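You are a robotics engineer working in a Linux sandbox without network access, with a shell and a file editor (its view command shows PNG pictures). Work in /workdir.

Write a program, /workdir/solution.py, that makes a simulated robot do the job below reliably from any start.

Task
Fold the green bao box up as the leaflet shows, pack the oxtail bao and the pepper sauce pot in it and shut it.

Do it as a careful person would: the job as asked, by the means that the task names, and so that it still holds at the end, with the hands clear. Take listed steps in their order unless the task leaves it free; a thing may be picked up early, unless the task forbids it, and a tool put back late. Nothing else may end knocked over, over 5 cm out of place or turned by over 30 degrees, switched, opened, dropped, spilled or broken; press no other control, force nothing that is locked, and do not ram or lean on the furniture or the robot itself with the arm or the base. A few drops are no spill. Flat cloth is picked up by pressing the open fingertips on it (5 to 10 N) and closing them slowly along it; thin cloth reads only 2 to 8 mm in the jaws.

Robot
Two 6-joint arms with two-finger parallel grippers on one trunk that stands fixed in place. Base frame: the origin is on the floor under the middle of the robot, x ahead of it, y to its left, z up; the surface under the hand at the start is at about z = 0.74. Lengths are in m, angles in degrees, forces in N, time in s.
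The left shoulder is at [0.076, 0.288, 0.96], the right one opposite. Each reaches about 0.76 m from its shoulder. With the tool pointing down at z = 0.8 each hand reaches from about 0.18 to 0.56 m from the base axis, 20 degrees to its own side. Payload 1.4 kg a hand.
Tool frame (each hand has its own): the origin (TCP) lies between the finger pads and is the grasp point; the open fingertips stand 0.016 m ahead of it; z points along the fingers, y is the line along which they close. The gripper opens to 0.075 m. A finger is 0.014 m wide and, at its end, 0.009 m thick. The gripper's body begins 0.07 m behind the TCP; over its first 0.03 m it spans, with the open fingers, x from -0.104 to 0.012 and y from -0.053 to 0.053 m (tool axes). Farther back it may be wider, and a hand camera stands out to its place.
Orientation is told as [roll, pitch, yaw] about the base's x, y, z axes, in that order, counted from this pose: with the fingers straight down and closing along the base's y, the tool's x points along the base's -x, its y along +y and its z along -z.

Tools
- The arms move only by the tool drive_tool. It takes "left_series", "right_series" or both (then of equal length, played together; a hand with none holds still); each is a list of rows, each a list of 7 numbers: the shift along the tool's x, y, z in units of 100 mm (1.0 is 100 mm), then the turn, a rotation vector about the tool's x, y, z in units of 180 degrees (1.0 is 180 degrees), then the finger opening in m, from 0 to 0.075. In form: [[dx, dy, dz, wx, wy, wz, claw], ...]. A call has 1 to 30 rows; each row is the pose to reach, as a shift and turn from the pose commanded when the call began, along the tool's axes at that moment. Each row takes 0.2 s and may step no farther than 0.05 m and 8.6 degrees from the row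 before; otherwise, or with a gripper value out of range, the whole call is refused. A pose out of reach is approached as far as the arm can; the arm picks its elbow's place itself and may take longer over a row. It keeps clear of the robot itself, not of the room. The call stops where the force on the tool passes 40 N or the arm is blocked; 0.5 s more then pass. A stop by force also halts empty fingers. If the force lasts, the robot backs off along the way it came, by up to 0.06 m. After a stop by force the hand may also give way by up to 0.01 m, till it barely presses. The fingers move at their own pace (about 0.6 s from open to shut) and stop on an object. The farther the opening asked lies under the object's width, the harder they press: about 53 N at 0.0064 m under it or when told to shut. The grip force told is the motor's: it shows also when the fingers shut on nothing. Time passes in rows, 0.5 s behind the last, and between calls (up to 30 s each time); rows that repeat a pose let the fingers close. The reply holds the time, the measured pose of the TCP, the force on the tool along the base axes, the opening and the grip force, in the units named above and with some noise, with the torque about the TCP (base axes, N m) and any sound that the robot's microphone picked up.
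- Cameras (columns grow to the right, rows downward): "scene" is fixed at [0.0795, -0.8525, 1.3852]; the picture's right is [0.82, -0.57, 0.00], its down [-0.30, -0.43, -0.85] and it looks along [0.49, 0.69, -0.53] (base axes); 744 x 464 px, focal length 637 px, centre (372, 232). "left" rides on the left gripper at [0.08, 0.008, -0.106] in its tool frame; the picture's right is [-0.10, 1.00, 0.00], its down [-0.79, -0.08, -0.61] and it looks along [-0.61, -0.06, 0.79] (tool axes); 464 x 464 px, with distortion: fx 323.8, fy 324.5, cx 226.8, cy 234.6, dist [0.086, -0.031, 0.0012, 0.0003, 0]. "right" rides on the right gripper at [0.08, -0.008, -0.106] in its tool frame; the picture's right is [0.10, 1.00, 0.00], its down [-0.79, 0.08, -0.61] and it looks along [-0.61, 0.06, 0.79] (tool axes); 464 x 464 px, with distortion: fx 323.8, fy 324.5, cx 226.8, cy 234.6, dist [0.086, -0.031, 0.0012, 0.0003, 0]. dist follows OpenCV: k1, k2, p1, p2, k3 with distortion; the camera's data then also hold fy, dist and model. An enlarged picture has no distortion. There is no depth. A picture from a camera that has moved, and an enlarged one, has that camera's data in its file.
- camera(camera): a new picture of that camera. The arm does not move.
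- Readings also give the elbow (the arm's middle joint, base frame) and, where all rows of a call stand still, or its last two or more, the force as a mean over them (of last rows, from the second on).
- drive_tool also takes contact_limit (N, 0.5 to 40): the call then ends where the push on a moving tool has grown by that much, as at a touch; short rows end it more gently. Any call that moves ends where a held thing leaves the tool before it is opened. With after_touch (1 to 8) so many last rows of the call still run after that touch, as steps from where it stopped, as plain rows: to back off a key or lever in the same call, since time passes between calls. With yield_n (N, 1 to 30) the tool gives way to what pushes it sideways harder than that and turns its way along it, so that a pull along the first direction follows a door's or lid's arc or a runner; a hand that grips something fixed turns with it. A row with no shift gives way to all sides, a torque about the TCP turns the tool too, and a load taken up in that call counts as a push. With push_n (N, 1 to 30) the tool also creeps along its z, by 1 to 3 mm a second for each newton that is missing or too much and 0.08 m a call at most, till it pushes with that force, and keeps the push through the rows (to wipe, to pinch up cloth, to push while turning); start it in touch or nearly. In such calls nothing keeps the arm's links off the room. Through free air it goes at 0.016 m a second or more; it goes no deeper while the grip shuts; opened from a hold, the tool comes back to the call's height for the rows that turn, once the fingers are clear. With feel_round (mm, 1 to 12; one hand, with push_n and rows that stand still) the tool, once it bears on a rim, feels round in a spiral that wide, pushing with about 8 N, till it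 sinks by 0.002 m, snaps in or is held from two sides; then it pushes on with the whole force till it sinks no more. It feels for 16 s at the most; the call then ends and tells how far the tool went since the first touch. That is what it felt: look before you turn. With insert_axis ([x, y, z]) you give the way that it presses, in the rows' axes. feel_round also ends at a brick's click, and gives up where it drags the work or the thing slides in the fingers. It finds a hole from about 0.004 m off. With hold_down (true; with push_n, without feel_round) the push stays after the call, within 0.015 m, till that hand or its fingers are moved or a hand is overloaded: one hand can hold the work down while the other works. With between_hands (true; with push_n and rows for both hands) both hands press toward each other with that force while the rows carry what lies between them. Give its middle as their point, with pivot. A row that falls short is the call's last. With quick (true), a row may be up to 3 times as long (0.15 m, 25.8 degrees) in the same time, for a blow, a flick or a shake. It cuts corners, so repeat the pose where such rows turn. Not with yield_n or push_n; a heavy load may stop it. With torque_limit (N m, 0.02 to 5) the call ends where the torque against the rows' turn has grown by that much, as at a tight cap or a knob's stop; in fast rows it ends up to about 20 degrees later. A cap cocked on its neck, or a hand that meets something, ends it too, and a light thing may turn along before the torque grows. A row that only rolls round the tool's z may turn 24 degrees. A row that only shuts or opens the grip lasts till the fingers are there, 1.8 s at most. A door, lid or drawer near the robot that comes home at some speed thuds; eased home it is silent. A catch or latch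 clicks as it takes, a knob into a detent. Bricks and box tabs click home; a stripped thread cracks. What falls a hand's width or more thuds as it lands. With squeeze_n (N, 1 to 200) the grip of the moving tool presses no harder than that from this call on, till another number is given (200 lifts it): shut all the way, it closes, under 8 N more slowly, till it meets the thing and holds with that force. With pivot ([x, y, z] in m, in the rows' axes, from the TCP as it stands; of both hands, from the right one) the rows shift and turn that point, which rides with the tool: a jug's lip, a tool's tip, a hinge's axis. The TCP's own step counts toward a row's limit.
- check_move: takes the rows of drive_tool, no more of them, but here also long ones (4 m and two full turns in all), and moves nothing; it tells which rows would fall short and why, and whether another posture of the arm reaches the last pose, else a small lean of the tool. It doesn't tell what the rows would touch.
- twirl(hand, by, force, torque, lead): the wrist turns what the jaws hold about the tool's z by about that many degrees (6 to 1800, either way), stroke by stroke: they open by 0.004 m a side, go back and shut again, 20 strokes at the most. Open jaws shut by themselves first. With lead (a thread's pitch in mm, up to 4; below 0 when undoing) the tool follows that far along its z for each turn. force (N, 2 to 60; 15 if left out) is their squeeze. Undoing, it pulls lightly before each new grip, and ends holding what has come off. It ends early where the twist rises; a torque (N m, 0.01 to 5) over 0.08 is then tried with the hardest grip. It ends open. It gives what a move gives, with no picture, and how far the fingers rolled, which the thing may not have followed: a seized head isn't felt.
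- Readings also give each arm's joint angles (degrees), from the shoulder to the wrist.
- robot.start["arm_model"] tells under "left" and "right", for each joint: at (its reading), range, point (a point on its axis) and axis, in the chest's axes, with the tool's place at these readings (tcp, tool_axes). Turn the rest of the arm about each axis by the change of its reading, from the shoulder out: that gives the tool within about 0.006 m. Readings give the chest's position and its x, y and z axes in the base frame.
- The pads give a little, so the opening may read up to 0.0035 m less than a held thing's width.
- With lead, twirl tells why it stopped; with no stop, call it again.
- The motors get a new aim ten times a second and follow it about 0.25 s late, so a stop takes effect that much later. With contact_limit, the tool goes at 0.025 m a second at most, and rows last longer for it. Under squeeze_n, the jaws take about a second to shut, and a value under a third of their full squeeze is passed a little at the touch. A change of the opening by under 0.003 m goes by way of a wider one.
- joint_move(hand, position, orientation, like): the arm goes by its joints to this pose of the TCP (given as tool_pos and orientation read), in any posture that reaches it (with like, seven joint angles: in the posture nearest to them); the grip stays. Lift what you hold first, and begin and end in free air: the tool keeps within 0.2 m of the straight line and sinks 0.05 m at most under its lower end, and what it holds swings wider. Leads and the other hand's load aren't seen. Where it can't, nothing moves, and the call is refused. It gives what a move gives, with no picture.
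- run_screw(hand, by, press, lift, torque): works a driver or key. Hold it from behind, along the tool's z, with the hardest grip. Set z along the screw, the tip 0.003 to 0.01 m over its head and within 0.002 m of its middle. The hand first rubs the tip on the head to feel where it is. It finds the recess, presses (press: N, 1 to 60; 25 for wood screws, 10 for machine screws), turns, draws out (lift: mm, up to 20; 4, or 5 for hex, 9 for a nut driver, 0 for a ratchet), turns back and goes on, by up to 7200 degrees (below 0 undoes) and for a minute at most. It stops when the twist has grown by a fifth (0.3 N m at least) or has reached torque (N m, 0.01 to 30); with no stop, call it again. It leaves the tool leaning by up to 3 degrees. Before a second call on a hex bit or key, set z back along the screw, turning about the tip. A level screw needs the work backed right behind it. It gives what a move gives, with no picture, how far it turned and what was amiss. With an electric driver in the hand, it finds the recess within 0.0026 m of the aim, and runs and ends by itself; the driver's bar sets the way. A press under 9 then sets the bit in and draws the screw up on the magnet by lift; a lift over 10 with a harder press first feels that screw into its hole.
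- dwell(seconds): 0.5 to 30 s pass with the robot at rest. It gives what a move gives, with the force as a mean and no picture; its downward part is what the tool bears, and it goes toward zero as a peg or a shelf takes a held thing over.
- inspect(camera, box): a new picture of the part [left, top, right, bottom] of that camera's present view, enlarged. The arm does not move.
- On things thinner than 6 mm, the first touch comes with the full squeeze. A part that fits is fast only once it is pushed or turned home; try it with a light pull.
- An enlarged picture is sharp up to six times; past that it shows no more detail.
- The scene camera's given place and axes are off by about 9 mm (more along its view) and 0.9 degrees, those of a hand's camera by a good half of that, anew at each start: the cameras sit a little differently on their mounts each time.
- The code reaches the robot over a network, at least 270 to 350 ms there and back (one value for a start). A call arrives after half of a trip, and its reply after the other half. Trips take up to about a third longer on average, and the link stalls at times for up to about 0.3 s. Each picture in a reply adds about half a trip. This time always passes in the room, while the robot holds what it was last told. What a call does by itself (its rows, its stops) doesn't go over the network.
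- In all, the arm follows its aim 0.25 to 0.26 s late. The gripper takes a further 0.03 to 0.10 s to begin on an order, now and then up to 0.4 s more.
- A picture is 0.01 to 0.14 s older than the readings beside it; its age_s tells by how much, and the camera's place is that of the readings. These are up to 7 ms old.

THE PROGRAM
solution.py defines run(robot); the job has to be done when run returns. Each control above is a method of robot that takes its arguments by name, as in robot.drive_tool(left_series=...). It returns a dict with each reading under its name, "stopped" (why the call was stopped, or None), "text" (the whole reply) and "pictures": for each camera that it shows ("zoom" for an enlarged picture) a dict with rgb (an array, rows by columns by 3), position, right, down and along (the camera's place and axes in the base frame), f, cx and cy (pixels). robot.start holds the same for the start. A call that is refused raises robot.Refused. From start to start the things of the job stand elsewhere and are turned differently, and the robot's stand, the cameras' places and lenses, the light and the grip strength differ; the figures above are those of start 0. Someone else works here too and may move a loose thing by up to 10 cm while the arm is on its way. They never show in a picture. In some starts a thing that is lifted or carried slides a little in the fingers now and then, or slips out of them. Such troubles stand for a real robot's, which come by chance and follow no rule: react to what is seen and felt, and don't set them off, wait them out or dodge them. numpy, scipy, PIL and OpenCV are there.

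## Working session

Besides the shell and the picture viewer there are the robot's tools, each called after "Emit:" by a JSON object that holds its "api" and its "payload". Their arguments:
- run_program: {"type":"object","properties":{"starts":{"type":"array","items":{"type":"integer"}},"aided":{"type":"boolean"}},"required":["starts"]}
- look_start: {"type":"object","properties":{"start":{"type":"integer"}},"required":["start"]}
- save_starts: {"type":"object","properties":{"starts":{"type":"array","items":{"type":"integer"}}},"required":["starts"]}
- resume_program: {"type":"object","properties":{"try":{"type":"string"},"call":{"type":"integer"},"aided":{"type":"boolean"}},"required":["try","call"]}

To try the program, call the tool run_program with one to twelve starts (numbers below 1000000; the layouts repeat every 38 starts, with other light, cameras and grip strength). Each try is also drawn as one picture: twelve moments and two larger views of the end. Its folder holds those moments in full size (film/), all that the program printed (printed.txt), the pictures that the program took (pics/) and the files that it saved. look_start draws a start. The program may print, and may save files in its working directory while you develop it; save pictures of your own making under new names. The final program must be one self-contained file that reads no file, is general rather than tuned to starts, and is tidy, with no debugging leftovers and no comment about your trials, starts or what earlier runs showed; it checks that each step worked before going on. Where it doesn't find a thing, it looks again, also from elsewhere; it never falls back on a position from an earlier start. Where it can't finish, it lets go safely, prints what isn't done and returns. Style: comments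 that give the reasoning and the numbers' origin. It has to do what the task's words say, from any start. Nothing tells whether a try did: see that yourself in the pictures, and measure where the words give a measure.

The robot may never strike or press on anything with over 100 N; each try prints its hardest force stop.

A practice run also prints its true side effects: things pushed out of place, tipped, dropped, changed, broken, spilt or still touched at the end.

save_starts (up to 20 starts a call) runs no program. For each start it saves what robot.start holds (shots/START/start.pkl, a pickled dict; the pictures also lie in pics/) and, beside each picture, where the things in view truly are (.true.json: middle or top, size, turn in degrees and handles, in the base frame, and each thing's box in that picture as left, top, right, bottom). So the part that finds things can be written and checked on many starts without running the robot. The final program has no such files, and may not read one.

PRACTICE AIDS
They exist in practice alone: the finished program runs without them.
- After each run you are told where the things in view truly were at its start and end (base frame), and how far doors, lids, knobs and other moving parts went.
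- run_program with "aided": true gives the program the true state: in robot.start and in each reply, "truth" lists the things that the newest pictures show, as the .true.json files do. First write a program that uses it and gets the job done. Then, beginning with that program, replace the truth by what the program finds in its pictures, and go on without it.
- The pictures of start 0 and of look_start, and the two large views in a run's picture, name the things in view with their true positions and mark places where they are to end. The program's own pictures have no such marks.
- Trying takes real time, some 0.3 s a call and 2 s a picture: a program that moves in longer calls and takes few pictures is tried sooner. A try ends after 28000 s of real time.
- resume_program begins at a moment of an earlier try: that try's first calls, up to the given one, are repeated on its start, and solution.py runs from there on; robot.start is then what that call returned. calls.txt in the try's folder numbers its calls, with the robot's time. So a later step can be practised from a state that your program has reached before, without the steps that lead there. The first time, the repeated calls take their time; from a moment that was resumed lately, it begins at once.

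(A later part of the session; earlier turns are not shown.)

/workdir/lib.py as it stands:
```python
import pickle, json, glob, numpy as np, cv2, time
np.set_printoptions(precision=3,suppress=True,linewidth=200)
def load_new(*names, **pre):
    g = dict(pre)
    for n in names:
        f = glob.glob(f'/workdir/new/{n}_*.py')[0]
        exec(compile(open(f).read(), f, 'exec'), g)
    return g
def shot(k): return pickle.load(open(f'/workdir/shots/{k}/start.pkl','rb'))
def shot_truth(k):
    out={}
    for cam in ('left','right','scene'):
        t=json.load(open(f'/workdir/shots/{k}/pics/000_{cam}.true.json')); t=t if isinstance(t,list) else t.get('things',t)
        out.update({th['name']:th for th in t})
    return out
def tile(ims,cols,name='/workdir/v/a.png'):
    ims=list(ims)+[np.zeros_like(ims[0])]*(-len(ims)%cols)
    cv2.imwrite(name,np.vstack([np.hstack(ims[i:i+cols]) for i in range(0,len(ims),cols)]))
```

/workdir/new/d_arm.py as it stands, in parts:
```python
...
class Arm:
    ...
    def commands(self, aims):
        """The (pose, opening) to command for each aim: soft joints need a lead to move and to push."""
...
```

```bash
cd /workdir; cat new/k_items.py new/l_lid.py new/h_place.py
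```

```text
# ---------------------------------------------------------------- the bao and the pot

class Item:
    """A thing to be packed. It is known by the oval at its top: half axes, height and the tint inside."""

    def __init__(self, name, arm, width, half_axes, height, tint, parking, berth):
        self.name, self.arm, self.width = name, arm, width
        self.half_axes, self.height, self.tint = half_axes, height, np.array(tint, np.float32)
        self.round = half_axes[0] == half_axes[1]
        self.parking = np.r_[parking, TABLE]      # clear of all that card and hands sweep
        self.berth = np.r_[berth, 0]              # its place in the box
        self.place = None


SURE = 0.6         # the share of an item's oval that has to show


def sight(rig, view, item, middle, reach):
    place, share = find_item(view, item, np.array(middle[:2]) - reach, np.array(middle[:2]) + reach)
    if share > SURE:
        item.place = place
    return share > SURE


def look_for(rig, item):
    """Find an item on its hand's side of the table: with the scene camera, else with the hand's."""
    arm = item.arm
    middle, reach = (0.43, arm.sign * 0.25), np.array([0.34, 0.33])
    if sight(rig, rig.look_down(), item, middle, reach):
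        return
    for y, yaw in ((0.36, 0), (0.3, -60), (0.16, 0), (0.36, 110)):
        rig.swing({arm: lookout(arm, y, yaw)})
        if sight(rig, rig.look(arm), item, middle, reach):
            return
    raise Failure(f"the {item.name} was not found")


def over(item, point, angles, height, grip=None):
    height += 0.03 * abs(np.sin(np.radians(angles[2])))       # a rolled hand has one finger lower
    return Aim(hand_at(item.arm, np.r_[point[:2], TABLE + height], angles), grip)


def grasp_angles(rig, item, goal, yaws):
    """The hand's angles at the item and at its goal: across the item, in reach, and leaning little."""
    arm, point = item.arm, item.place[:3, 3]
    across = range(-90, 91, 30) if item.round else (-arm.sign * heading(item.place)) % 180 - np.array([0, 180])
    options = [((yaw, pitch, roll), (last, pitch, roll)) for yaw in across for last in yaws
               for pitch in range(-42, 31, 12) for roll in (0, -12, 12, 24)]
    options.sort(key=lambda o: abs(o[0][1] + 18) + 2 * abs(o[0][2]) + 0.1 * abs(o[0][0] - o[1][0]))
    for start, end in options:
        poses = [over(item, *key).target for key in (
            (point, start, 0.13), (point, start, 0.01), (goal, end, 0.1), (goal, end, 0.01))]
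        if all(arm.margin(T) > 6 for T in poses) and rig.reaches(arm, poses):
            return start, end
    raise Failure(f"the {item.name} is out of reach")


def pick_up(rig, item, goal, yaws):
    """Close in on an item until two looks agree, and lift it a little; gives the hand's angles at the goal."""
    arm = item.arm
    for height in (0.13, 0.075, 0.075, 0.075):
        point, (start, end) = item.place[:3, 3], grasp_angles(rig, item, goal, yaws)
        rig.swing({arm: over(item, point, start, height).target})
        if not sight(rig, rig.look(arm), item, point, 0.15):
            raise Stopped("the item is no longer there")
        if height < 0.1 and np.linalg.norm(item.place[:3, 3] - point) < 0.008:
            break
    point = item.place[:3, 3]
    rig.move({arm: [over(item, point, start, 0.06), over(item, point, start, 0.010)]}, step=0.015, hold=1)
    rig.move({arm: over(item, point, start, 0.010, 0.0)}, hold=6, squeeze_n=10)      # both are soft and light
    if abs(arm.width - item.width) > 0.009:
        raise Stopped("the fingers missed the item")
    rig.move({arm: over(item, point, start, 0.028)}, step=0.012, carrying=True)
    return end


def put_down(rig, item, point, angles, width, height=0.010):
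    arm = item.arm
    if arm.width < item.width - 0.012:
        raise Stopped("the item has slipped out")
    rig.move({arm: over(item, point, angles, height)}, step=0.012, hold=1, carrying=True)
    rig.move({arm: over(item, point, angles, height, width)}, hold=3, squeeze_n=FULL)
    rig.move({arm: over(item, point, angles, 0.11)})
    item.place = pose(rz(-arm.sign * angles[0]), np.r_[point[:2], TABLE])


def park(rig, item):
    """Carry an item, just over the table, out of the way of the folding."""
    arm = item.arm
    for _ in range(5):
        look_for(rig, item)
        if np.linalg.norm(item.place[:3, 3] - item.parking) < 0.025:
            return
        try:
            angles = pick_up(rig, item, item.parking, (60, 30, 0))
            rig.move({arm: over(item, item.parking, angles, 0.028)}, step=0.02, carrying=True)
            put_down(rig, item, item.parking, angles, OPEN)
            if sight(rig, rig.look(arm), item, item.parking, 0.06):
                return home(rig, arm)
        except Stopped:
            retreat(rig)
    raise Failure(f"the {item.name} could not be moved out of the way")


def is_packed(rig, item):
    """Look into the box from the item's side."""
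    arm, berth = item.arm, apply(rig.box, item.berth)
    rig.settle({arm: over(item, berth, (90 - arm.sign * heading(rig.box), -5, -8), 0.14, OPEN)})
    there = sight(rig, rig.look(arm), item, rig.box[:3, 3], 0.13)
    home(rig, arm)
    return there and (np.abs(apply(inv(rig.box), item.place[:3, 3])[:2]) < (0.04, 0.068)).all()


def pack(rig, item):
    """Carry an item low up to the box, then over the side wall and down to its place."""
    arm = item.arm
    for _ in range(5):
        try:
            if item.place is None:
                look_for(rig, item)
            berth, edge = apply(rig.box, [item.berth, (-0.012, arm.sign * 0.2, 0)])
            angles = pick_up(rig, item, berth, [90 - arm.sign * heading(rig.box)])
            rig.move({arm: [over(item, edge, angles, 0.028), over(item, edge, angles, 0.098)]},
                     step=0.025, carrying=True)
            rig.settle({arm: over(item, berth, angles, 0.098)}, step=0.025, carrying=True)
            put_down(rig, item, berth, angles, item.width + 0.010, 0.012)
        except Stopped:
            retreat(rig)
        if is_packed(rig, item):
            return
        item.place = None
        see(rig)
    raise Failure(f"the {item.name} is not packed")
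# ---------------------------------------------------------------- the lid

def on_tuck(rig, arm, lid, tuck, slant, grip=None, deep=0.030, y=0.060):
    """The aim that has the tuck between the fingers, from the side and slanted toward its crease."""
    frame = panel_frames({"back": rig.folds["back"], "lid": lid, "tuck": tuck})["tuck"]
    along = -np.array([np.sin(np.radians(slant)), arm.sign * np.cos(np.radians(slant)), 0])
    across = -arm.sign * UP
    R = np.array([np.cross(across, along), across, along]).T
    return Aim(rig.box @ frame @ pose(R, (0.2324 + deep, arm.sign * y, 0)), grip)


def fold_wing(rig, arm):
    """As a front ear: one finger sweeps the wing in, and closing the hand takes it on toward the lid."""
    name = arm.side + " wing"

    def aim(angle):
        point = (0.179, arm.sign * (0.0825 + np.interp(angle, (40, 90), (0.044, 0.036))))
        width = np.interp(angle, (30, 75, 110, 145, 163, 172), (0.0, 0.058, 0.054, 0.029, 0.012, 0.005))
        return press(rig, arm, {**rig.folds, name: angle}, name, point, (90, -72, 0), 0.5,
                     width=width, finger=-arm.sign)

    rig.settle({arm: [moved(rig, arm, aim(-22), -0.02, 0.07, 0.02), moved(rig, arm, aim(-22), 0, 0.05, 0)]},
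               squeeze_n=FULL)
    rig.move({arm: aim(-22)})
    for first, last in ((-22, 100), (100, 165)):
        rig.move({arm: [aim(angle) for angle in steps(first, last, 12)]}, hold=4)
    rig.move({arm: [aim(angle) for angle in steps(165, 70, 15)] + [moved(rig, arm, aim(70), 0, 0.05, 0)]})
    rig.folds[name] = 90


WING_IN = 85       # a wing that stands out farther lands on the side wall
TUCK_BENT = 33


def fold_lid_flaps(rig, arm):
    """The other hand pinches the tuck and bends it, and so holds the lid while this one folds its wing."""
    holder, lid, tuck = rig.other(arm), rig.folds["lid"], rig.folds["tuck"]
    slant = 3 if tuck < TUCK_BENT else 15
    rig.settle({holder: [on_tuck(rig, holder, lid, tuck, slant + 30, 0.04, 0.06, 0.15),
                         on_tuck(rig, holder, lid, tuck, slant + 20, 0.04, 0.05, 0.105)]}, squeeze_n=FULL)
    rig.move({holder: on_tuck(rig, holder, lid, tuck, slant)}, step=0.015, hold=1)
    rig.move({holder: on_tuck(rig, holder, lid, tuck, slant, 0.0)}, hold=5, squeeze_n=35)
    check_pinch(holder)
    if tuck < TUCK_BENT:       # to about half of the right angle; shutting the lid does the rest
        keys = [(0, 25), (0, 50), (-1, 70), (-2, 85), (-3, 98), (-3, 98), (-1, 70), (0, 46)]
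        rig.move({holder: [on_tuck(rig, holder, lid + more, angle, slant) for more, angle in keys if angle > tuck]},
                 step=0.012, hold=1)
        tuck = rig.folds["tuck"] = 44
    leave = [on_tuck(rig, holder, lid, tuck, slant + more, 0.045, *spot) for more, *spot in (
        [0], [0], [0], [15, 0.045, 0.105], [25, 0.05, 0.15])]
    see(rig)
    for _ in range(2):
        if rig.folds[arm.side + " wing"] < WING_IN:
            fold_wing(rig, arm)
            home(rig, arm)
            see(rig)
    rig.move({holder: leave}, squeeze_n=FULL)


# Lid, tuck, the hand's roll, spare opening, and the front finger's distance from the tuck's crease. The
# tuck is squeezed well past the right angle, so that its edge comes down inside the front wall.
ROOF_KEYS = [(0, 55, -12, 0.03, 0.032), (0, 100, -10, 0.015, 0.032), (18, 118, -10, 0, 0.032),
             (38, 125, -17, 0, 0.032), (54, 125, -27, 0, 0.032), (66, 119, -32, 0, 0.032),
             (74, 110, -32, 0, 0.029), (82, 100, -32, 0, 0.024)]


def shut_lid(rig):
    """Take lid and tuck like a roof between the fingers, lower them together, and press the lid home."""
    arm, back = rig.right, np.clip(rig.folds["back"], 82, 90)

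    def roof(lid, tuck, roll, spare, deep):
        frames = panel_frames({"back": back, "lid": lid, "tuck": tuck})
        R = hand_axes(arm, 90, -36, roll)
        across = R[:, 1] * np.sign(R[0, 1])
        front = apply(frames["tuck"], [0.2324 + deep, 0, -CARD / 2])
        inward = frames["lid"][:3, 2]
        width = (apply(frames["lid"], [0.2, 0, -CARD / 2]) - front) @ inward / min(across @ inward, -0.05)
        width = np.clip(width + spare, 0.02, OPEN)
        return Aim(rig.box @ pose(R, front + across * width / 2 - R @ [HALF, 0, TIP]), width,
                   -np.interp(lid, (0, 40), (0, 0.6)) * UP)

    def on_lid(lid, roll, force=0):
        return press(rig, arm, {"back": back, "lid": lid}, "lid", (0.203, 0), (90, -36, roll),
                     width=0.07, finger=arm.sign, push=-force * UP)

    first = roof(*ROOF_KEYS[0])
    rig.settle({arm: [moved(rig, arm, first, -0.02, 0.16, 0.04), moved(rig, arm, first, -0.003, 0, 0.028)]},
               squeeze_n=FULL)
    for key in ROOF_KEYS:
        rig.move({arm: roof(*key)}, step=0.01, hold=2)
    rig.move({arm: on_lid(82, -25, 1.5)}, step=0.01, hold=2)
    rig.move({arm: [on_lid(88, -12, 2), on_lid(96, 5, 4)]}, step=0.008, hold=2)
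    rig.folds.update(lid=93, tuck=86)
    rig.move({arm: [on_lid(92, 5), moved(rig, arm, on_lid(88, 0), 0, 0, 0.06)]})
# ---------------------------------------------------------------- doing, checking and repeating

# The back wall is folded with the lid turned to the left, clear of the leaflet and in the left wrist's
# range. All else is done square to the robot, as near as the trunk lets a leaning hand come.
BACK_PLACE, MAIN_PLACE = lying(0.378, 0.015, 15), lying(0.405, 0, 0)


def attempt(rig, step, *arguments):
    """Run a step, bring both hands home however it ends, and look at the result."""
    try:
        step(rig, *arguments)
        home(rig)
    except Stopped:
        retreat(rig)
    see(rig)


def in_place(rig, slack=1.0):
    dx, dy = rig.box[:2, 3] - rig.place[:2, 3]
    return max(abs(dx) / 0.008, abs(dy) / 0.015, abs(heading(rig.box) - heading(rig.place)) / 3) < slack


def bring_to_place(rig, slack=1.0):
    for _ in range(8):
        if in_place(rig, slack):
            return
        flaps_flat = max(rig.folds[side + " outer"] + rig.folds[side + " inner"] for side in SIDES) < 25
        attempt(rig, drag if flaps_flat else slide)
        slack = min(slack, 1.3)
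    if not in_place(rig, 2):
        raise Failure("the box could not be moved to where the hands reach it")


def repeat(rig, what, done, step, *arguments, tries=4):
    """Attempt a step until a look shows it done; the box is put back first if it has strayed."""
    for _ in range(tries):
        if not done():
            bring_to_place(rig, 2)
            attempt(rig, step, *arguments)
    if not done():
        raise Failure(what)


# ---------------------------------------------------------------- moving the box

def next_stroke(rig):
    """Where one drag is to bring the blank. The leaflet stands at the far right, so a lid that points
    to the right is swung round farther to the left."""
    turn, goal = heading(rig.box), rig.place
    if turn < -8 and rig.folds["back"] < 20:
        goal = lying(0.36, 0.12, min(turn + (30 if rig.box[1, 3] > 0.07 else 10), 10))
    return lying(*goal[:2, 3], turn + np.clip(heading(goal) - turn, -30, 30))


def finger_spot(rig, arm, goal):
    """The point of the flat card, farthest to the hand's side, that stays over the table and in reach."""
    flat = [number for number, name in enumerate(NAMES)
            if rig.folds["back"] + rig.folds["left wing"] < 10 or name.endswith(("inner", "top", "outer"))]
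    cells = np.argwhere(~grown(~np.isin(RASTER, flat), 22)[::5, ::5])
    spots = np.c_[cells * 0.005 - 0.32, np.zeros(len(cells))]
    ends = np.array([apply(T, spots) for T in (rig.box, goal)])
    stretch = np.linalg.norm((ends - arm.points[1])[..., :2], axis=2).max(0)
    awkward = np.maximum(0.33 - ends[..., 0].min(0), 0) + np.maximum(stretch - 0.44, 0)
    return spots[np.argmax(arm.sign * ends[..., 1].mean(0) - 10 * awkward - 0.1 * np.abs(spots[:, 0]))]


def drag(rig, force=9):
    """Slide the blank under a fingertip of each hand; one alone could not turn it."""
    goal = blend(rig.box, next_stroke(rig), 1.25)       # the card creeps back under the fingers
    spots = {arm: finger_spot(rig, arm, goal) for arm in rig.arms}

    def aim(arm, point, height=0.0, push=(0, 0, 0)):
        return Aim(hand_at(arm, point + height * UP, (0, -5, 5)), 0.0, push)

    def tips():
        return {arm: np.r_[apply(arm.pose, [0, 0, TIP])[:2], rig.box[2, 3]] for arm in spots}

    here = {arm: apply(rig.box, spot) for arm, spot in spots.items()}
    rig.settle({arm: [aim(arm, p, 0.1), aim(arm, p, 0.012)] for arm, p in here.items()}, squeeze_n=FULL)
    rig.move({arm: [aim(arm, p), aim(arm, p, 0, -force * UP)] for arm, p in here.items()}, step=0.008, hold=1)
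    ends = {arm: apply(goal @ inv(rig.box), p) for arm, p in tips().items()}
    for friction in (0.5, 0.55, 0.65, 0.75):
        here = tips()
        way = {arm: np.linalg.norm(ends[arm] - p) for arm, p in here.items()}
        if max(way.values()) < 0.006:
            break
        push = {arm: force * (friction * (ends[arm] - p) / max(way[arm], 0.006) - UP) for arm, p in here.items()}
        rig.move({arm: [aim(arm, p, 0, push[arm]), aim(arm, ends[arm], 0, push[arm])] for arm, p in here.items()},
                 step=0.01, hold=1)
    rig.box = blend(rig.box, goal, 0.8)
    rig.move({arm: [aim(arm, p, 0, -2 * UP), aim(arm, p, 0.012), aim(arm, p, 0.1)] for arm, p in tips().items()})


def on_front_wall(rig, arm, angle, grip, back=0.0, force=0, y=0.063):
    """The aim that has the front wall's upper part between the fingers, drawn back along them."""
    spot = apply(panel_frames({"front": angle})["front"], [-0.111, arm.sign * y, 0])
    R = ry(angle - 90) @ hand_axes(arm, 90, -37, 0)
    return Aim(rig.box @ pose(R, spot - back * R[:, 2]), grip, -force * UP, (0, 0, 0))


def grip_front(rig, arm, force, y=0.063):
    angle = rig.folds["front"]
    rig.settle({arm: [on_front_wall(rig, arm, angle, 0.035, back, y=y) for back in (0.09, 0.045)]}, squeeze_n=FULL)
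    rig.move({arm: on_front_wall(rig, arm, angle, 0.035, y=y)}, step=0.015)
    rig.move({arm: on_front_wall(rig, arm, angle, 0.0, y=y)}, hold=3)
    check_pinch(arm)
    rig.move({arm: on_front_wall(rig, arm, angle, 0.0, 0, force, y)}, step=0.012)


def release_front(rig, arm, angle, y=0.063):
    rig.move({arm: [on_front_wall(rig, arm, angle, grip, back, y=y)
                    for grip, back in [(0, 0)] + [(0.035, 0)] * 3 + [(0.035, 0.09)]]})


def check_pinch(arm):
    if arm.width < 0.0005:       # card reads about 1.1 mm, empty fingers 0.2 at the most
        raise Stopped("the fingers missed the card")


def slide(rig):
    """Slide the standing box by its front wall."""
    arm = rig.right if rig.box[1, 3] < 0.03 else rig.left
    grip_front(rig, arm, 1, 0.045)
    rig.box = rig.place
    rig.move({arm: on_front_wall(rig, arm, rig.folds["front"], 0.0, 0, 1, 0.045)}, step=0.008, hold=2)
    release_front(rig, arm, rig.folds["front"], 0.045)
```

```bash
cd /workdir
grep -H "left the tool" runs/0[4-8]*/log.txt runs/0[4-8]*/printed.txt 2>/dev/null | cut -c1-220 | head -20; cat new/i_walls.py
```

```text
runs/049_start0/log.txt:   #229 drive_tool stopped in row 6 (left hand): the held thing left the tool; the commanded pose is now the measured one {'stopped in row 6 (left hand)': 'the held thing left the tool; the comman
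runs/049_start0/log.txt:FAILURE a move was stopped: stopped in row 6 (left hand): the held thing left the tool; the commanded pose is now the measured one
runs/052_start0/log.txt:   #247 drive_tool stopped in row 3 (left hand): the held thing left the tool; the commanded pose is now the measured one {'stopped in row 3 (left hand)': 'the held thing left the tool; the comman
runs/053_start0/log.txt:   #250 drive_tool stopped in row 1 (left hand): the held thing left the tool; the commanded pose is now the measured one {'stopped in row 1 (left hand)': 'the held thing left the tool; the comman
runs/053_start0/log.txt:   #252 drive_tool stopped in row 2 (left hand): the held thing left the tool; the commanded pose is now the measured one {'stopped in row 2 (left hand)': 'the held thing left the tool; the comman
runs/054_start0/log.txt:   #248 drive_tool stopped in row 4 (left hand): the held thing left the tool; the commanded pose is now the measured one {'stopped in row 4 (left hand)': 'the held thing left the tool; the comman
runs/054_start0/log.txt:   #250 drive_tool stopped in row 4 (left hand): the held thing left the tool; the commanded pose is now the measured one {'stopped in row 4 (left hand)': 'the held thing left the tool; the comman
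runs/055_start0/log.txt:   #247 drive_tool stopped in row 5 (left hand): the held thing left the tool; the commanded pose is now the measured one {'stopped in row 5 (left hand)': 'the held thing left the tool; the comman
runs/055_start0/log.txt:   #256 drive_tool stopped in row 4 (left hand): the held thing left the tool; the commanded pose is now the measured one {'stopped in row 4 (left hand)': 'the held thing left the tool; the comman
runs/057_start0/log.txt:   #261 drive_tool stopped in row 5 (right hand): the held thing left the tool; the commanded pose is now the measured one {'stopped in row 5 (right hand)': 'the held thing left the tool; the comm
runs/059_start0/log.txt:   #271 drive_tool stopped in row 3 (right hand): the held thing left the tool; the commanded pose is now the measured one {'stopped in row 3 (right hand)': 'the held thing left the tool; the comm
runs/064_start0/log.txt:   #272 drive_tool stopped in row 8 (left hand): the held thing left the tool; the commanded pose is now the measured one {'stopped in row 8 (left hand)': 'the held thing left the tool; the comman
runs/080_start3/log.txt:==     pack:1386 stopped in row 14 (left hand): the held thing left the tool; the commanded pose is now the measured one {'stopped in row 14 (left hand)': 'the held thing left the tool; the comman
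runs/080_start3/log.txt:==   RETREAT Stopped('stopped in row 14 (left hand): the held thing left the tool; the commanded pose is now the measured one')
# ---------------------------------------------------------------- front and back walls
# Points on panels are given where they lie on the flat blank.

def hold(rig, arm, x, y, width, angles, high=0.1):
    """Press on the card with 20 N, half of what stops a move; gives the way back up."""
    def aim(z, force=0):
        return touch(rig, arm, [x, y, z], -UP, angles, -force * UP, width)

    rig.settle({arm: [aim(high), aim(0.012)]}, squeeze_n=FULL)
    rig.move({arm: [aim(-0.003), aim(0.001, 20)]}, step=0.01, hold=1)
    return [aim(0.001), aim(0.012), aim(high)]


def hook(rig, arm, hinge, out, length, top, angles, force):
    """Catch a flat flap's edge on a fingertip's corner and carry it up round its crease.

    `hinge` is a point of the crease and `out` the way from there to the edge. The finger lands on the
    table just beyond the edge and pushes toward the crease; the edge stays caught by that push.
    """
    out = np.array(out, float)

    def aim(angle, radius=length, z=0.0, push=0, down=0):
        along = out * np.cos(np.radians(angle)) + UP * np.sin(np.radians(angle))
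        return touch(rig, arm, hinge + along * radius + UP * z, -out - UP, angles,
                     -unit(along + out) * push - UP * down)

    rig.move({arm: aim(0, length + 0.003, 0.09)})
    for beyond in length + np.array([0.003, 0.006, 0.002, 0.009]):
        rig.settle({arm: [aim(0, beyond, 0.04), aim(0, beyond, 0.007)]}, squeeze_n=FULL)
        rig.move({arm: [aim(0, beyond, -0.001), aim(0, beyond, -0.001, 0, 4)]}, step=0.005, hold=1)
        rig.move({arm: aim(0, length, -0.001, force + 2, 4)}, step=0.008, hold=1)
        rig.move({arm: [aim(angle, push=force) for angle in (6, 12)]}, hold=1)
        if abs((apply(inv(rig.box) @ arm.pose, aim(0).at) - hinge) @ out - length) < 0.014:
            break
        rig.move({arm: pose(None, 0.02 * UP) @ arm.pose})       # it rode over the edge
    else:
        raise Stopped("the edge was not caught")
    rig.move({arm: [aim(angle, push=force) for angle in steps(12, top)[1:]]}, hold=1)
    rig.move({arm: [aim(top, length + 0.015), aim(top * 0.6, length + 0.025)]}, hold=1)


def crack_wing(rig):
    """Bend the lid's left wing up a little, so that it can be pinched."""
    up = hold(rig, rig.right, 0.108, -0.02, 0.0, (90, -33, 0))
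    hook(rig, rig.left, np.array([0.18, 0.0825, 0]), (0, 1, 0), 0.0583, 50, (0, -5, -5), 4)
    rig.folds["left wing"] = 24
    rig.move({rig.left: touch(rig, rig.left, [0.15, 0.18, 0.1], -UP, (0, -5, 0)), rig.right: up})


def raise_back(rig):
    """Lift lid and back wall by the wing, then bend the wing flat again: the sides need its room."""
    if rig.folds["back"] < 35 and rig.folds["left wing"] < 15:
        return crack_wing(rig)
    arm, back, wing, lid = rig.left, rig.folds["back"], rig.folds["left wing"], rig.folds["lid"]

    def aim(back, wing, grip=None, out=0.048, twist=None):
        frame = panel_frames({"back": back, "lid": lid, "left wing": wing})["left wing"]
        if twist is None:          # keeps the wrist within its range as the lid comes up
            twist = np.interp(back, (0, 30, 60, 90, 115), (0, 5, 22, 42, 50))
        return Aim(rig.box @ frame @ pose(hand_axes(arm, twist, 0, 90), (0.186, 0.0825 + out, 0)), grip)

    up = hold(rig, rig.right, -0.04, -0.06, 0.0, (90, -38, -20))
    rig.settle({arm: [aim(back, max(45, wing + 10), 0.02, 0.11), aim(back, wing + 4, 0.02, 0.09)]})
    rig.move({arm: aim(back, wing + 7)}, step=0.012)
    rig.move({arm: aim(back, wing + 7, 0.0)}, hold=5, squeeze_n=35)
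    check_pinch(arm)
    for key in ((30, 30), (60, 28), (90, 25), (115, 25)):
        if key[0] > back:
            rig.move({arm: aim(*key)}, step=0.015, hold=1)
    for *key, twist in ((90, 10, 48), (88, -15, 48), (86, -32, 48), (80, 0, 40), (60, 5, 28)):
        rig.move({arm: aim(*key, twist=twist)}, step=0.015, hold=1)
    rig.move({arm: aim(60, 5, 0.03, twist=28)}, hold=2, squeeze_n=FULL)
    rig.move({arm: aim(60, 10, out=0.1, twist=28)})
    rig.folds.update({"back": 50, "left wing": 2})
    rig.move({rig.right: up})


# The back wall's angle -> the finger's distance from the crease, and the hand's angles.
BACK_KEYS = [(45, 0.085, 0, 0, 76), (65, 0.065, 10, 20, 62), (85, 0.058, 20, 15, 60),
             (100, 0.055, 25, 5, 60), (120, 0.052, 28, -5, 55), (145, 0.052, 25, -20, 45)]


def overfold_back(rig):
    """Push the back wall over until its ears meet the flaps; it then stays at about 84 degrees."""
    arm = rig.left

    def aim(angle, y=0.066, force=0.0):
        radius, *angles = keyed(BACK_KEYS, angle)
        return press(rig, arm, {"back": angle}, "back", (0.056 + radius, y), angles, force)

    first = min(rig.folds["back"], 75) - 10
    rig.move({arm: moved(rig, arm, aim(first, 0.175), 0.03, 0.03, 0)})
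    up = hold(rig, rig.right, 0.0, -0.2, OPEN, (90, -38, 0))
    rig.settle({arm: aim(first, 0.175)})
    rig.move({arm: aim(first)})
    rig.move({arm: [aim(a, force=np.interp(a, (100, 152), (1, 7))) for a in steps(first, 152)]}, hold=25)
    rig.move({arm: [aim(angle) for angle in steps(152, 68)]})
    rig.folds["back"] = 84
    rig.move({arm: aim(68, 0.19), rig.right: up})


def raise_front(rig):
    up = hold(rig, rig.left, -0.010, 0.03, 0.045, (90, -42, -4), 0.13)
    hook(rig, rig.right, np.array([-0.056, -0.04, 0]), (-1, 0, 0), 0.0663, 70, (90, -22, 6), 6)
    rig.folds["front"] = 38
    rig.move({rig.right: touch(rig, rig.right, [-0.125, -0.08, 0.09], -UP, (90, -22, 0))})
    rig.move({rig.left: up})


def overfold_front(rig):
    """As the back wall. The holder stands on the side flap, since the wall comes down over the floor."""
    if rig.folds["front"] < 24:
        return raise_front(rig)
    arm = rig.right

    def aim(angle, force=0.0):
        angles = (90, -15, np.interp(angle, (15, 60, 150), (-15, -12, -8)))
        return press(rig, arm, {"front": angle}, "front", (-0.106, -0.04), angles, force)

    first = min(rig.folds["front"], 70) - 12
    up = hold(rig, rig.left, 0.0, 0.2, OPEN, (90, -38, 0), 0.13)
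    rig.settle({arm: [touch(rig, arm, [-0.127, -0.05, z], [1, 0, 0], (90, -20, -5)) for z in (0.1, 0.02)]})
    rig.move({arm: [aim(a, np.interp(a, (100, 150), (1, 6))) for a in steps(first, 150)]}, hold=25)
    rig.move({arm: [aim(angle) for angle in steps(150, 68)]})
    rig.folds["front"] = 85
    rig.move({arm: touch(rig, arm, [-0.1, -0.06, 0.12], -UP, (90, -15, 0)), rig.left: up})


# ---------------------------------------------------------------- ears

def on_ear(rig, arm, wall, lean, angle, height, radius, angles, force, **more):
    name = f"{arm.side} {wall} ear"
    point = ((0.056 + height) * (1 if wall == "back" else -1), arm.sign * (0.0886 + radius))
    return press(rig, arm, {wall: lean, name: angle}, name, point, angles, force, **more)


def fold_back_ear(rig, arm):
    """No one posture follows the ear all the way: a level hand starts it, a leaning one finishes it."""
    name, back = arm.side + " back ear", rig.folds["back"]

    def start(angle, force=0.0):
        angles = keyed([(0, 0, 0, 64), (90, 10, -4, 70)], angle)
        return on_ear(rig, arm, "back", back, angle, 0.032, 0.040, angles, force)

    def finish(angle, force=0.0):
        angles = keyed([(45, 90, -38, -18, 14), (110, 90, -36, -14, 10), (160, 90, -28, -20, 10)], angle)
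        lean = np.interp(angle, (105, 160), (back, min(back, 62)))      # nothing holds the wall; it yields
        height = np.interp(angle, (60, 130), (0.034, 0.028))
        return on_ear(rig, arm, "back", lean, angle, height, 0.036, angles, force)

    if rig.folds[name] < 42:
        rig.settle({arm: [moved(rig, arm, start(-20), 0, 0.07, 0.03), moved(rig, arm, start(-20), 0, 0.035, 0)]})
        rig.move({arm: start(-20)})
        rig.move({arm: [start(angle, 0.5) for angle in steps(-20, 92, 12)]}, hold=1)
        rig.folds[name] = 50
        rig.move({arm: [start(70), moved(rig, arm, start(45), 0, 0.02, 0),
                        moved(rig, arm, start(45), -0.01, 0.07, 0.03)]})
    rig.settle({arm: [moved(rig, arm, finish(25), -0.02, 0.06, 0.03), moved(rig, arm, finish(25), 0, 0.02, 0)]})
    for first, last in ((25, 110), (110, 160)):
        rig.move({arm: [finish(angle, 0.5) for angle in steps(first, last, 12)]}, hold=2)
    rig.move({arm: [finish(angle) for angle in steps(160, 70, 15)] + [moved(rig, arm, finish(70), -0.01, 0.05, 0.02)]})
    rig.folds.update({name: 88, "back": min(back, 62)})


def fold_front_ear(rig, arm):
    """The far finger sweeps the ear in; closing the hand takes it on toward the wall."""
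    def aim(angle, force=0.0):
        width = np.interp(angle, (30, 75, 110, 145, 163), (0.0, 0.055, 0.050, 0.027, 0.012))
        return on_ear(rig, arm, "front", rig.folds["front"], angle, 0.032, np.interp(angle, (40, 90), (0.040, 0.033)),
                      (90, -48, 0), force, width=width, finger=arm.sign)

    rig.settle({arm: [moved(rig, arm, aim(-18), 0.02, 0.06, 0.05), moved(rig, arm, aim(-18), 0, 0.04, 0)]})
    rig.move({arm: aim(-18)})
    for first, last in ((-18, 110), (110, 163)):
        rig.move({arm: [aim(angle, 0.5) for angle in steps(first, last, 12)]}, hold=2)
    rig.move({arm: [aim(angle) for angle in steps(163, 80, 15)] + [moved(rig, arm, aim(80), 0, 0.05, 0.04)]})
    rig.folds[arm.side + " front ear"] = 89


EAR_IN = 82        # an ear that stands out farther jams the side wall


def fold_ears(rig, arm):
    """Both ears of one side, the back one first, while the other hand holds the box by its front wall."""
    holder = rig.other(arm)
    grip_front(rig, holder, 18)
    see(rig)
    for wall, fold in (("back", fold_back_ear), ("front", fold_front_ear)):
        for _ in range(2):
            if rig.folds[f"{arm.side} {wall} ear"] < EAR_IN:
                fold(rig, arm)
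                home(rig, arm)
                see(rig)
    rig.move({holder: on_front_wall(rig, holder, 93, 0.0, 0, 8)}, hold=2)      # leaves the wall upright
    rig.folds["front"] = 85
    release_front(rig, holder, 90)
```

```bash
cd /workdir; cat dry2.py ed.py; grep -n "def " clear.py; for r in 065 066 069; do grep -h -B6 -A1 "click" runs/${r}_start0/log.txt 2>/dev/null | cut -c1-200 | head -24; done
```

```text
"""Dry run of the whole chain in new/: joint margins, trunk, card (transit rows), items, arm against arm."""
import sys, glob, numpy as np
import clear as C
from dry import Dry
from lib import shot, shot_truth
G={}
for f in sorted(glob.glob('/workdir/new/?_*.py')): exec(compile(open(f).read().replace('length) < 0.014','length) < 9'),f,'exec'),G)
globals().update({k:v for k,v in G.items() if not k.startswith('__')})
class D2(Dry):
    def __init__(s,start,warn=3): Dry.__init__(s,dict(G,Arm=C.Arm),start,warn); s.rig=None; s.items=[]; s.check=False; s.hook=D2.row; s.worst={}
    def where(s):
        f=sys._getframe(); out=[]
        while f:
            if '/new/' in f.f_code.co_filename and f.f_code.co_name not in ('play','move','attempt','repeat','<lambda>'): out.append('%s:%d'%(f.f_code.co_name,f.f_lineno))
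            f=f.f_back
        return ' < '.join(out[:3])
    def note(s,kind,mm,what,lim):
        if mm<lim and mm<s.worst.get(kind,(999,))[0]: s.worst[kind]=(mm,what)
    def row(s):
        for side in s.moving:
            T,w,q=s.T[side],s.w[side],s.q[side]
            P=C.all_parts(side,T,w,q); N=[n for n,v in P.items() if n not in('upper','elbow','fore') for _ in v]; V=np.vstack([v for n,v in P.items() if n not in('upper','elbow','fore')])
            d=V[:,0]-np.interp(np.abs(V[:,1]),(0.17,0.3),(0.175,0.05)); s.note(side+' trunk',d.min()*1000,N[d.argmin()]+str(np.round(V[d.argmin()],2)),0)
            if not s.check: continue
            w_=s.where()
            if s.transit and "drag" not in w_:
                c=C.clearance(side,T,w,C.card_points(s.rig.folds,s.rig.box),True,q); n=min(c,key=lambda k:c[k][0]+(99 if c[k][1]=='table' else 0)); s.note(side+' card',c[n][0],n+'-'+c[n][1],6)
            for it in s.items:
                if it.place is not None and it.arm.side==side and not any(k in w_ for k in ('pick_up','put_down','park','pack')):
                    t=np.linspace(0,6.28,16); Q=np.array([it.place[:3,3]+[r*np.cos(a),r*np.sin(a),z] for a in t for r,z in ((it.half_axes[0]+.006,.03),(.02,.042))])
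                    c=C.clearance(side,T,w,(Q,np.zeros(len(Q),int)),True,q); n=min(c,key=lambda k:c[k][0]+(999 if c[k][1]=='table' else 0))
                    if c[n][1]!='table': s.note(side+' item',c[n][0],n,20)
        if s.check and np.linalg.norm(s.T['left'][:3,3]-s.T['right'][:3,3])<0.33:
            b=C.between(s.T['left'],s.w['left'],s.T['right'],s.w['right']).split(); s.note('arms',float(b[1]),b[0],15)
    def drive_tool(s,**kw):
        s.moving=[k for k in s.arms if k+'_series' in kw]; s.worst={}
        r=Dry.drive_tool(s,**kw)
        if s.worst: print('#%d'%s.n,{k:'%.0f %s'%v for k,v in s.worst.items()},s.where())
        for k in s.arms: r[k+'_grip_width']=max(s.w[k],s.held.get(k,0.0011))
        return r
    def check_move(s,**k): return {'text':''}
    held={}; transit=False
def fresh(k=0,box=None,check=True):
    robot=D2(shot(k)); rig=Rig(robot); robot.rig=rig; rig.box=rig.place=box
    rig.settle({a:Aim(aside(a),OPEN) for a in rig.arms}); home(rig); robot.check=check
    for a in rig.arms: a.lost=False
    return rig
def nosee(rig): rig.seen=dict(rig.folds)
G['see']=nosee
_settle=Rig.settle
def settle(self,paths,**o): self.robot.transit=True; self.move(paths,hold=1,**o); self.robot.transit=False
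Rig.settle=settle
def sight(rig,view,item,middle,reach):
    rig.robot.held={item.arm.side:item.width}; return True
G['sight']=sight; Rig.look=lambda *a,**k:None; Rig.look_down=lambda *a,**k:None
def chain(rig,stages,dx=0,dy=0,dh=0):
    items=things_to_pack(rig); rig.robot.items=items
    for it in items: it.place=pose(rz(40),it.parking)
    G['bring_to_place']=lambda rig,slack=1: setattr(rig,'box',lying(rig.place[0,3]+dx,rig.place[1,3]+dy,heading(rig.place)+dh))
    rig.place=BACK_PLACE
    for name,stage in STAGES[1:]:
        G['bring_to_place'](rig); rig.robot.check=name[:9] in stages or any(s in name for s in stages); t=rig.robot.time
        print('==',name); stage(rig,items); rig.robot.held={}; print('   %.0f s'%(rig.robot.time-t))
        if 'pack' in name: rig.robot.items=[]
if __name__=='__main__':
    if sys.argv[4:]: G['STIFFNESS']=STIFFNESS*1e3
    a=[float(v) for v in sys.argv[1:4]]
    chain(fresh(0,BACK_PLACE),sys.argv[4:],*a)
def sub(f,a,b):
    import glob
    f=glob.glob('/workdir/new/'+f+'_*.py')[0] if len(f)==1 else '/workdir/'+f
    s=open(f).read(); assert s.count(a)==1,(f,a,s.count(a)); open(f,'w').write(s.replace(a,b))
def between(f,a,b,new):
    import glob
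    f=glob.glob('/workdir/new/'+f+'_*.py')[0] if len(f)==1 else '/workdir/'+f
    s=open(f).read(); i=s.index(a); j=s.index(b,i+1) if b else len(s); open(f,'w').write(s[:i]+new+s[j:])
3:def panel_points(step=0.005):
12:def card_points(folds,box=np.eye(4)):
16:def hulls(side,w,cut=0.015):
25:def sd(eq,Q): return (Q@eq[:,:3].T+eq[:,3]).max(1)
26:def clearance(side,T,w,pts,arm=True,q=None):
39:def worst(c,names=None):
41:def report(side,T,w,folds,box,tag=''):
44:def dense(v,n=3):
49:def between(Tl,wl,Tr,wr):
58:def boxat(x=0.35,y=0,h=0): return pose(rz(h),(x,y,TABLE+CARD/2))
59:def sketch(items,folds,box,size=420,span=0.56):
#266 25mm l [13, 79, 29] F [-1, 2, 1] w 25.4 0.1 bw=88 fw=85 lbe=90 lfe=90 liw=133 low=90 lwt=23 box [407, -4] 1.6
#267 14mm l [13, 84, 27] F [2, -1, 0] w 14.6 0.7 bw=88 fw=85 lbe=90 lfe=90 liw=130 low=90 lwt=39 box [407, -4] 1.6
#268 low l [30, 86, 17] F [-2, 0, 2] w 13.9 1.9 bw=88 fw=85 lbe=90 lfe=90 liw=130 low=90 lwt=42 box [408, -5] 1.0
#269 shut l [31, 89, 15] F [-2, -1, 2] w 5.9 9.0 bw=88 fw=85 lbe=90 lfe=90 liw=125 low=90 lwt=54 box [408, -5] 1.0
#270 down8 l [31, 90, 13] F [-6, 1, 12] w 6.0 8.3 bw=88 fw=85 lbe=90 lfe=90 liw=124 low=90 lwt=56 box [408, -5] 1.0
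#271 down14 l [30, 89, 11] F [-5, 2, 17] w 6.0 8.2 bw=88 fw=85 lbe=90 lfe=90 liw=122 low=90 lwt=57 box [408, -5] 1.0
   #272 drive_tool None {'heard': 'click, click'}
#272 down20 l [30, 89, 9] F [-3, 0, 22] w 6.6 4.8 bw=88 fw=85 lbe=90 lfe=90 liw=93 low=90 lwt=88 box [408, -5] 1.0
resume left off by [0.0004, 0.3455]
resume right off by [0.0014, 0.4178]
   #266 drive_tool None {'heard': 'click, click'}
#268 astride l [13, 87, 16] F [0, 0, 1] w 13.7 0.0 bw=89 fw=84 lbe=90 lfe=90 liw=93 low=90 lwt=86 rbe=88 rfe=89 box [409, 0] 1.9
--
#284 off r [-7, -213, 133] F [5, -2, 0] w 0.1 36.3 bw=86 fw=84 rbe=74 rfe=88 riw=40 row=21 rwt=11 box [409, 0] 1.7
#287 rolled r [15, -74, 36] F [0, 1, 1] w 39.2 0.5 bw=84 fw=84 rbe=89 rfe=89 riw=120 row=88 rwt=11 box [409, 0] 1.9
#288 low r [31, -85, 17] F [-3, -1, 3] w 14.1 1.4 bw=84 fw=84 rbe=90 rfe=90 riw=129 row=90 rwt=11 box [410, 0] 2.2
#289 shut r [32, -89, 16] F [-1, 1, 2] w 6.2 4.3 bw=84 fw=84 rbe=90 rfe=90 riw=125 row=90 rwt=11 box [410, 0] 2.1
#290 down r [32, -90, 11] F [-3, -1, 14] w 6.3 5.8 bw=84 fw=84 rbe=90 rfe=90 riw=123 row=90 rwt=11 box [410, 0] 2.1
#291 down r [31, -91, 8] F [-2, 0, 20] w 6.3 6.6 bw=84 fw=84 rbe=90 rfe=90 riw=95 row=90 rwt=11 box [410, 0] 2.1
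   #292 drive_tool None {'heard': 'click, click'}
#292 down r [30, -92, 6] F [-2, -1, 24] w 6.3 6.6 bw=84 fw=84 rbe=90 rfe=90 riw=93 row=90 rwt=11 box [410, 0] 2.1
resume left off by [0.0004, 0.3455]
resume right off by [0.0014, 0.4178]
   #267 drive_tool None {'heard': 'click, click'}
== saved one at call 272
   #294 drive_tool None {'heard': 'click, click'}
== saved both at call 297
```

```bash
cd /workdir; grep -h -B4 -A12 "left the tool" runs/064_start0/log.txt | cut -c1-170; echo; grep -h -B3 -A10 "left the tool" runs/057_start0/log.txt runs/059_start0/log.txt | cut -c1-170; grep -h -B2 -A14 "left the tool" runs/052_start0/log.txt | cut -c1-170
```

```text
#268 8mm l [13, 88, 26] F [2, -2, -1] w 8.4 1.3 bw=89 fw=85 lbe=90 lfe=90 liw=126 low=90 lwt=51 box [407, -2] 2.6
#269 3mm l [12, 88, 26] F [2, 0, 0] w 5.4 21.7 bw=89 fw=85 lbe=90 lfe=90 liw=127 low=90 lwt=53 box [407, -2] 2.6
#270 open l [10, 83, 26] F [-1, 2, 0] w 15.5 0.8 bw=89 fw=85 lbe=90 lfe=90 liw=125 low=90 lwt=43 box [407, -1] 2.5
#271 low l [32, 85, 15] F [-1, 1, 1] w 15.5 0.2 bw=89 fw=85 lbe=90 lfe=90 liw=129 low=90 lwt=42 box [407, -1] 2.2
   #272 drive_tool stopped in row 8 (left hand): the held thing left the tool; the commanded pose is now the measured one {'stopped in row 8 (left hand)': 'the held thing
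#273 down8 l [31, 87, 13] F [-2, 1, 12] w 11.8 1.7 bw=89 fw=85 lbe=90 lfe=90 liw=116 low=90 lwt=58 box [410, -2] 1.6
#274 down16 l [30, 87, 9] F [-5, 1, 21] w 11.9 2.0 bw=89 fw=85 lbe=90 lfe=90 liw=102 low=90 lwt=74 box [410, -2] 1.6
#275 down24 l [27, 88, 6] F [-4, 1, 27] w 11.9 2.0 bw=89 fw=85 lbe=90 lfe=90 liw=102 low=90 lwt=74 box [410, -2] 1.3
#276 8mm l [28, 89, 7] F [-5, 0, 28] w 8.5 12.3 bw=89 fw=85 lbe=90 lfe=90 liw=106 low=90 lwt=73 box [410, -2] 1.3
#277 2mm l [28, 89, 7] F [-5, 0, 28] w 8.1 11.8 bw=89 fw=85 lbe=90 lfe=90 liw=106 low=90 lwt=73 box [410, -2] 1.2
#278 ease l [32, 89, 11] F [-2, 1, 2] w 5.9 22.2 bw=89 fw=85 lbe=90 lfe=90 liw=105 low=90 lwt=75 box [410, -2] 1.2
#279 open l [33, 77, 18] F [0, 1, -2] w 30.1 0.2 bw=89 fw=85 lbe=89 lfe=89 liw=102 low=89 lwt=57 box [410, -2] 1.2

== saved rolled at call 258
#260 25mm r [25, -79, 32] F [-10, -3, 11] w 26.8 16.2 bw=74 fw=80 rbe=90 rfe=90 riw=120 row=90 rwt=33 box [436, 4] 5.4
      [-0.8, -48.7, 0.6] [0.3, 0.08, 0.25]
   #261 drive_tool stopped in row 5 (right hand): the held thing left the tool; the commanded pose is now the measured one {'stopped in row 5 (right hand)': 'the held thi
#262 14mm r [25, -85, 30] F [-8, -2, 10] w 15.8 13.4 bw=75 fw=80 rbe=90 rfe=90 riw=121 row=90 rwt=45 box [446, 13] 8.0
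      [-1.9, -48.3, 1.5] [0.16, 0.23, 0.29]
#264 down10 r [32, -84, 14] F [-6, -3, 14] w 16.6 34.4 bw=76 fw=80 rbe=90 rfe=90 riw=123 row=90 rwt=45 box [450, 18] 9.2
      [-1.2, -48.1, 1.6] [0.84, -0.04, 0.29]
#265 down20 r [30, -86, 11] F [-12, -4, 25] w 16.3 32.8 bw=77 fw=80 rbe=90 rfe=90 riw=121 row=90 rwt=48 box [451, 20] 10.0
      [-1.0, -47.5, 0.9] [0.58, 0.08, 0.51]
#266 down27 r [28, -88, 4] F [-13, -5, 31] w 15.3 27.7 bw=78 fw=80 rbe=90 rfe=90 riw=120 row=90 rwt=50 box [451, 20] 10.0
      [0.4, -46.4, -0.6] [0.71, 0.25, 0.55]
   #267 drive_tool stopped in row 7 (right hand): the arm was blocked; the commanded pose is now the measured one {'stops so far': 1, 'stopped in row 7 (right hand)': 'th
FAILURE a move was stopped: stopped in row 7 (right hand): the arm was blocked; the commanded pose is now the measured one
--
      [2.0, -47.3, -2.8] [-0.12, 0.34, -0.03]
#270 8mm r [31, -93, 5] F [-2, 1, 20] w 6.7 3.5 bw=84 fw=87 lbe=90 lfe=90 rbe=86 rfe=92 riw=51 rwt=131 box [401, -5] 1.0
      [2.1, -47.5, -3.4] [-0.16, 0.38, -0.11]
   #271 drive_tool stopped in row 3 (right hand): the held thing left the tool; the commanded pose is now the measured one {'stopped in row 3 (right hand)': 'the held thi
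#272 2mm r [30, -92, 5] F [0, 1, 18] w 2.6 2.9 bw=84 fw=87 lbe=90 lfe=90 rbe=90 rfe=91 riw=53 rwt=129 box [403, -5] 1.3
      [0.1, -47.5, -0.7] [-0.08, 0.49, -0.05]
#273 ease r [33, -88, 10] F [-1, 0, 1] w 4.2 0.1 bw=84 fw=87 lbe=90 lfe=90 rbe=90 rfe=91 riw=53 rwt=129 box [403, -5] 1.3
      [0.7, -46.7, -0.8] [0.01, -0.07, -0.05]
#274 open r [28, -80, 14] F [0, -1, -2] w 30.2 0.0 bw=84 fw=87 lbe=90 lfe=90 rbe=83 rfe=95 riw=49 row=3 rwt=132 box [403, -5] 1.0
      [2.1, -45.7, -1.8] [0.0, -0.06, -0.02]
#237 begin r [-63, -58, 38] F [0, -1, 18] w 1.3 53.1 bw=85 fw=84 lfe=89 llw=3 rbe=72 rfe=88 box [378, -9] 0.0
#246 9mm l [15, 86, 35] F [1, 0, 0] w 10.4 12.8 bw=78 fw=84 lbe=90 lfe=90 liw=125 low=90 lwt=47 box [378, -9] 0.0
   #247 drive_tool stopped in row 3 (left hand): the held thing left the tool; the commanded pose is now the measured one {'stopped in row 3 (left hand)': 'the held thing
#247 7mm l [15, 85, 36] F [4, -2, -1] w 13.3 7.5 bw=78 fw=83 lbe=90 lfe=90 liw=119 low=90 lwt=49 box [378, -9] 0.2
#248 12N l [14, 87, 35] F [1, -1, 0] w 7.8 8.5 bw=79 fw=83 lbe=90 lfe=90 liw=123 low=90 lwt=53 box [378, -9] 0.0
#249 down15 l [10, 89, 30] F [-1, 0, 16] w 6.4 13.5 bw=80 fw=83 lbe=90 lfe=90 liw=121 low=90 lwt=58 box [378, -9] 0.0
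   #250 drive_tool None {'left hand out of reach, approached as far as the arm can': "row 3 (row 3: the arm would meet the robot's body; short by 0.003 m and 1.0 degrees)
FAILURE a pose was out of reach
```

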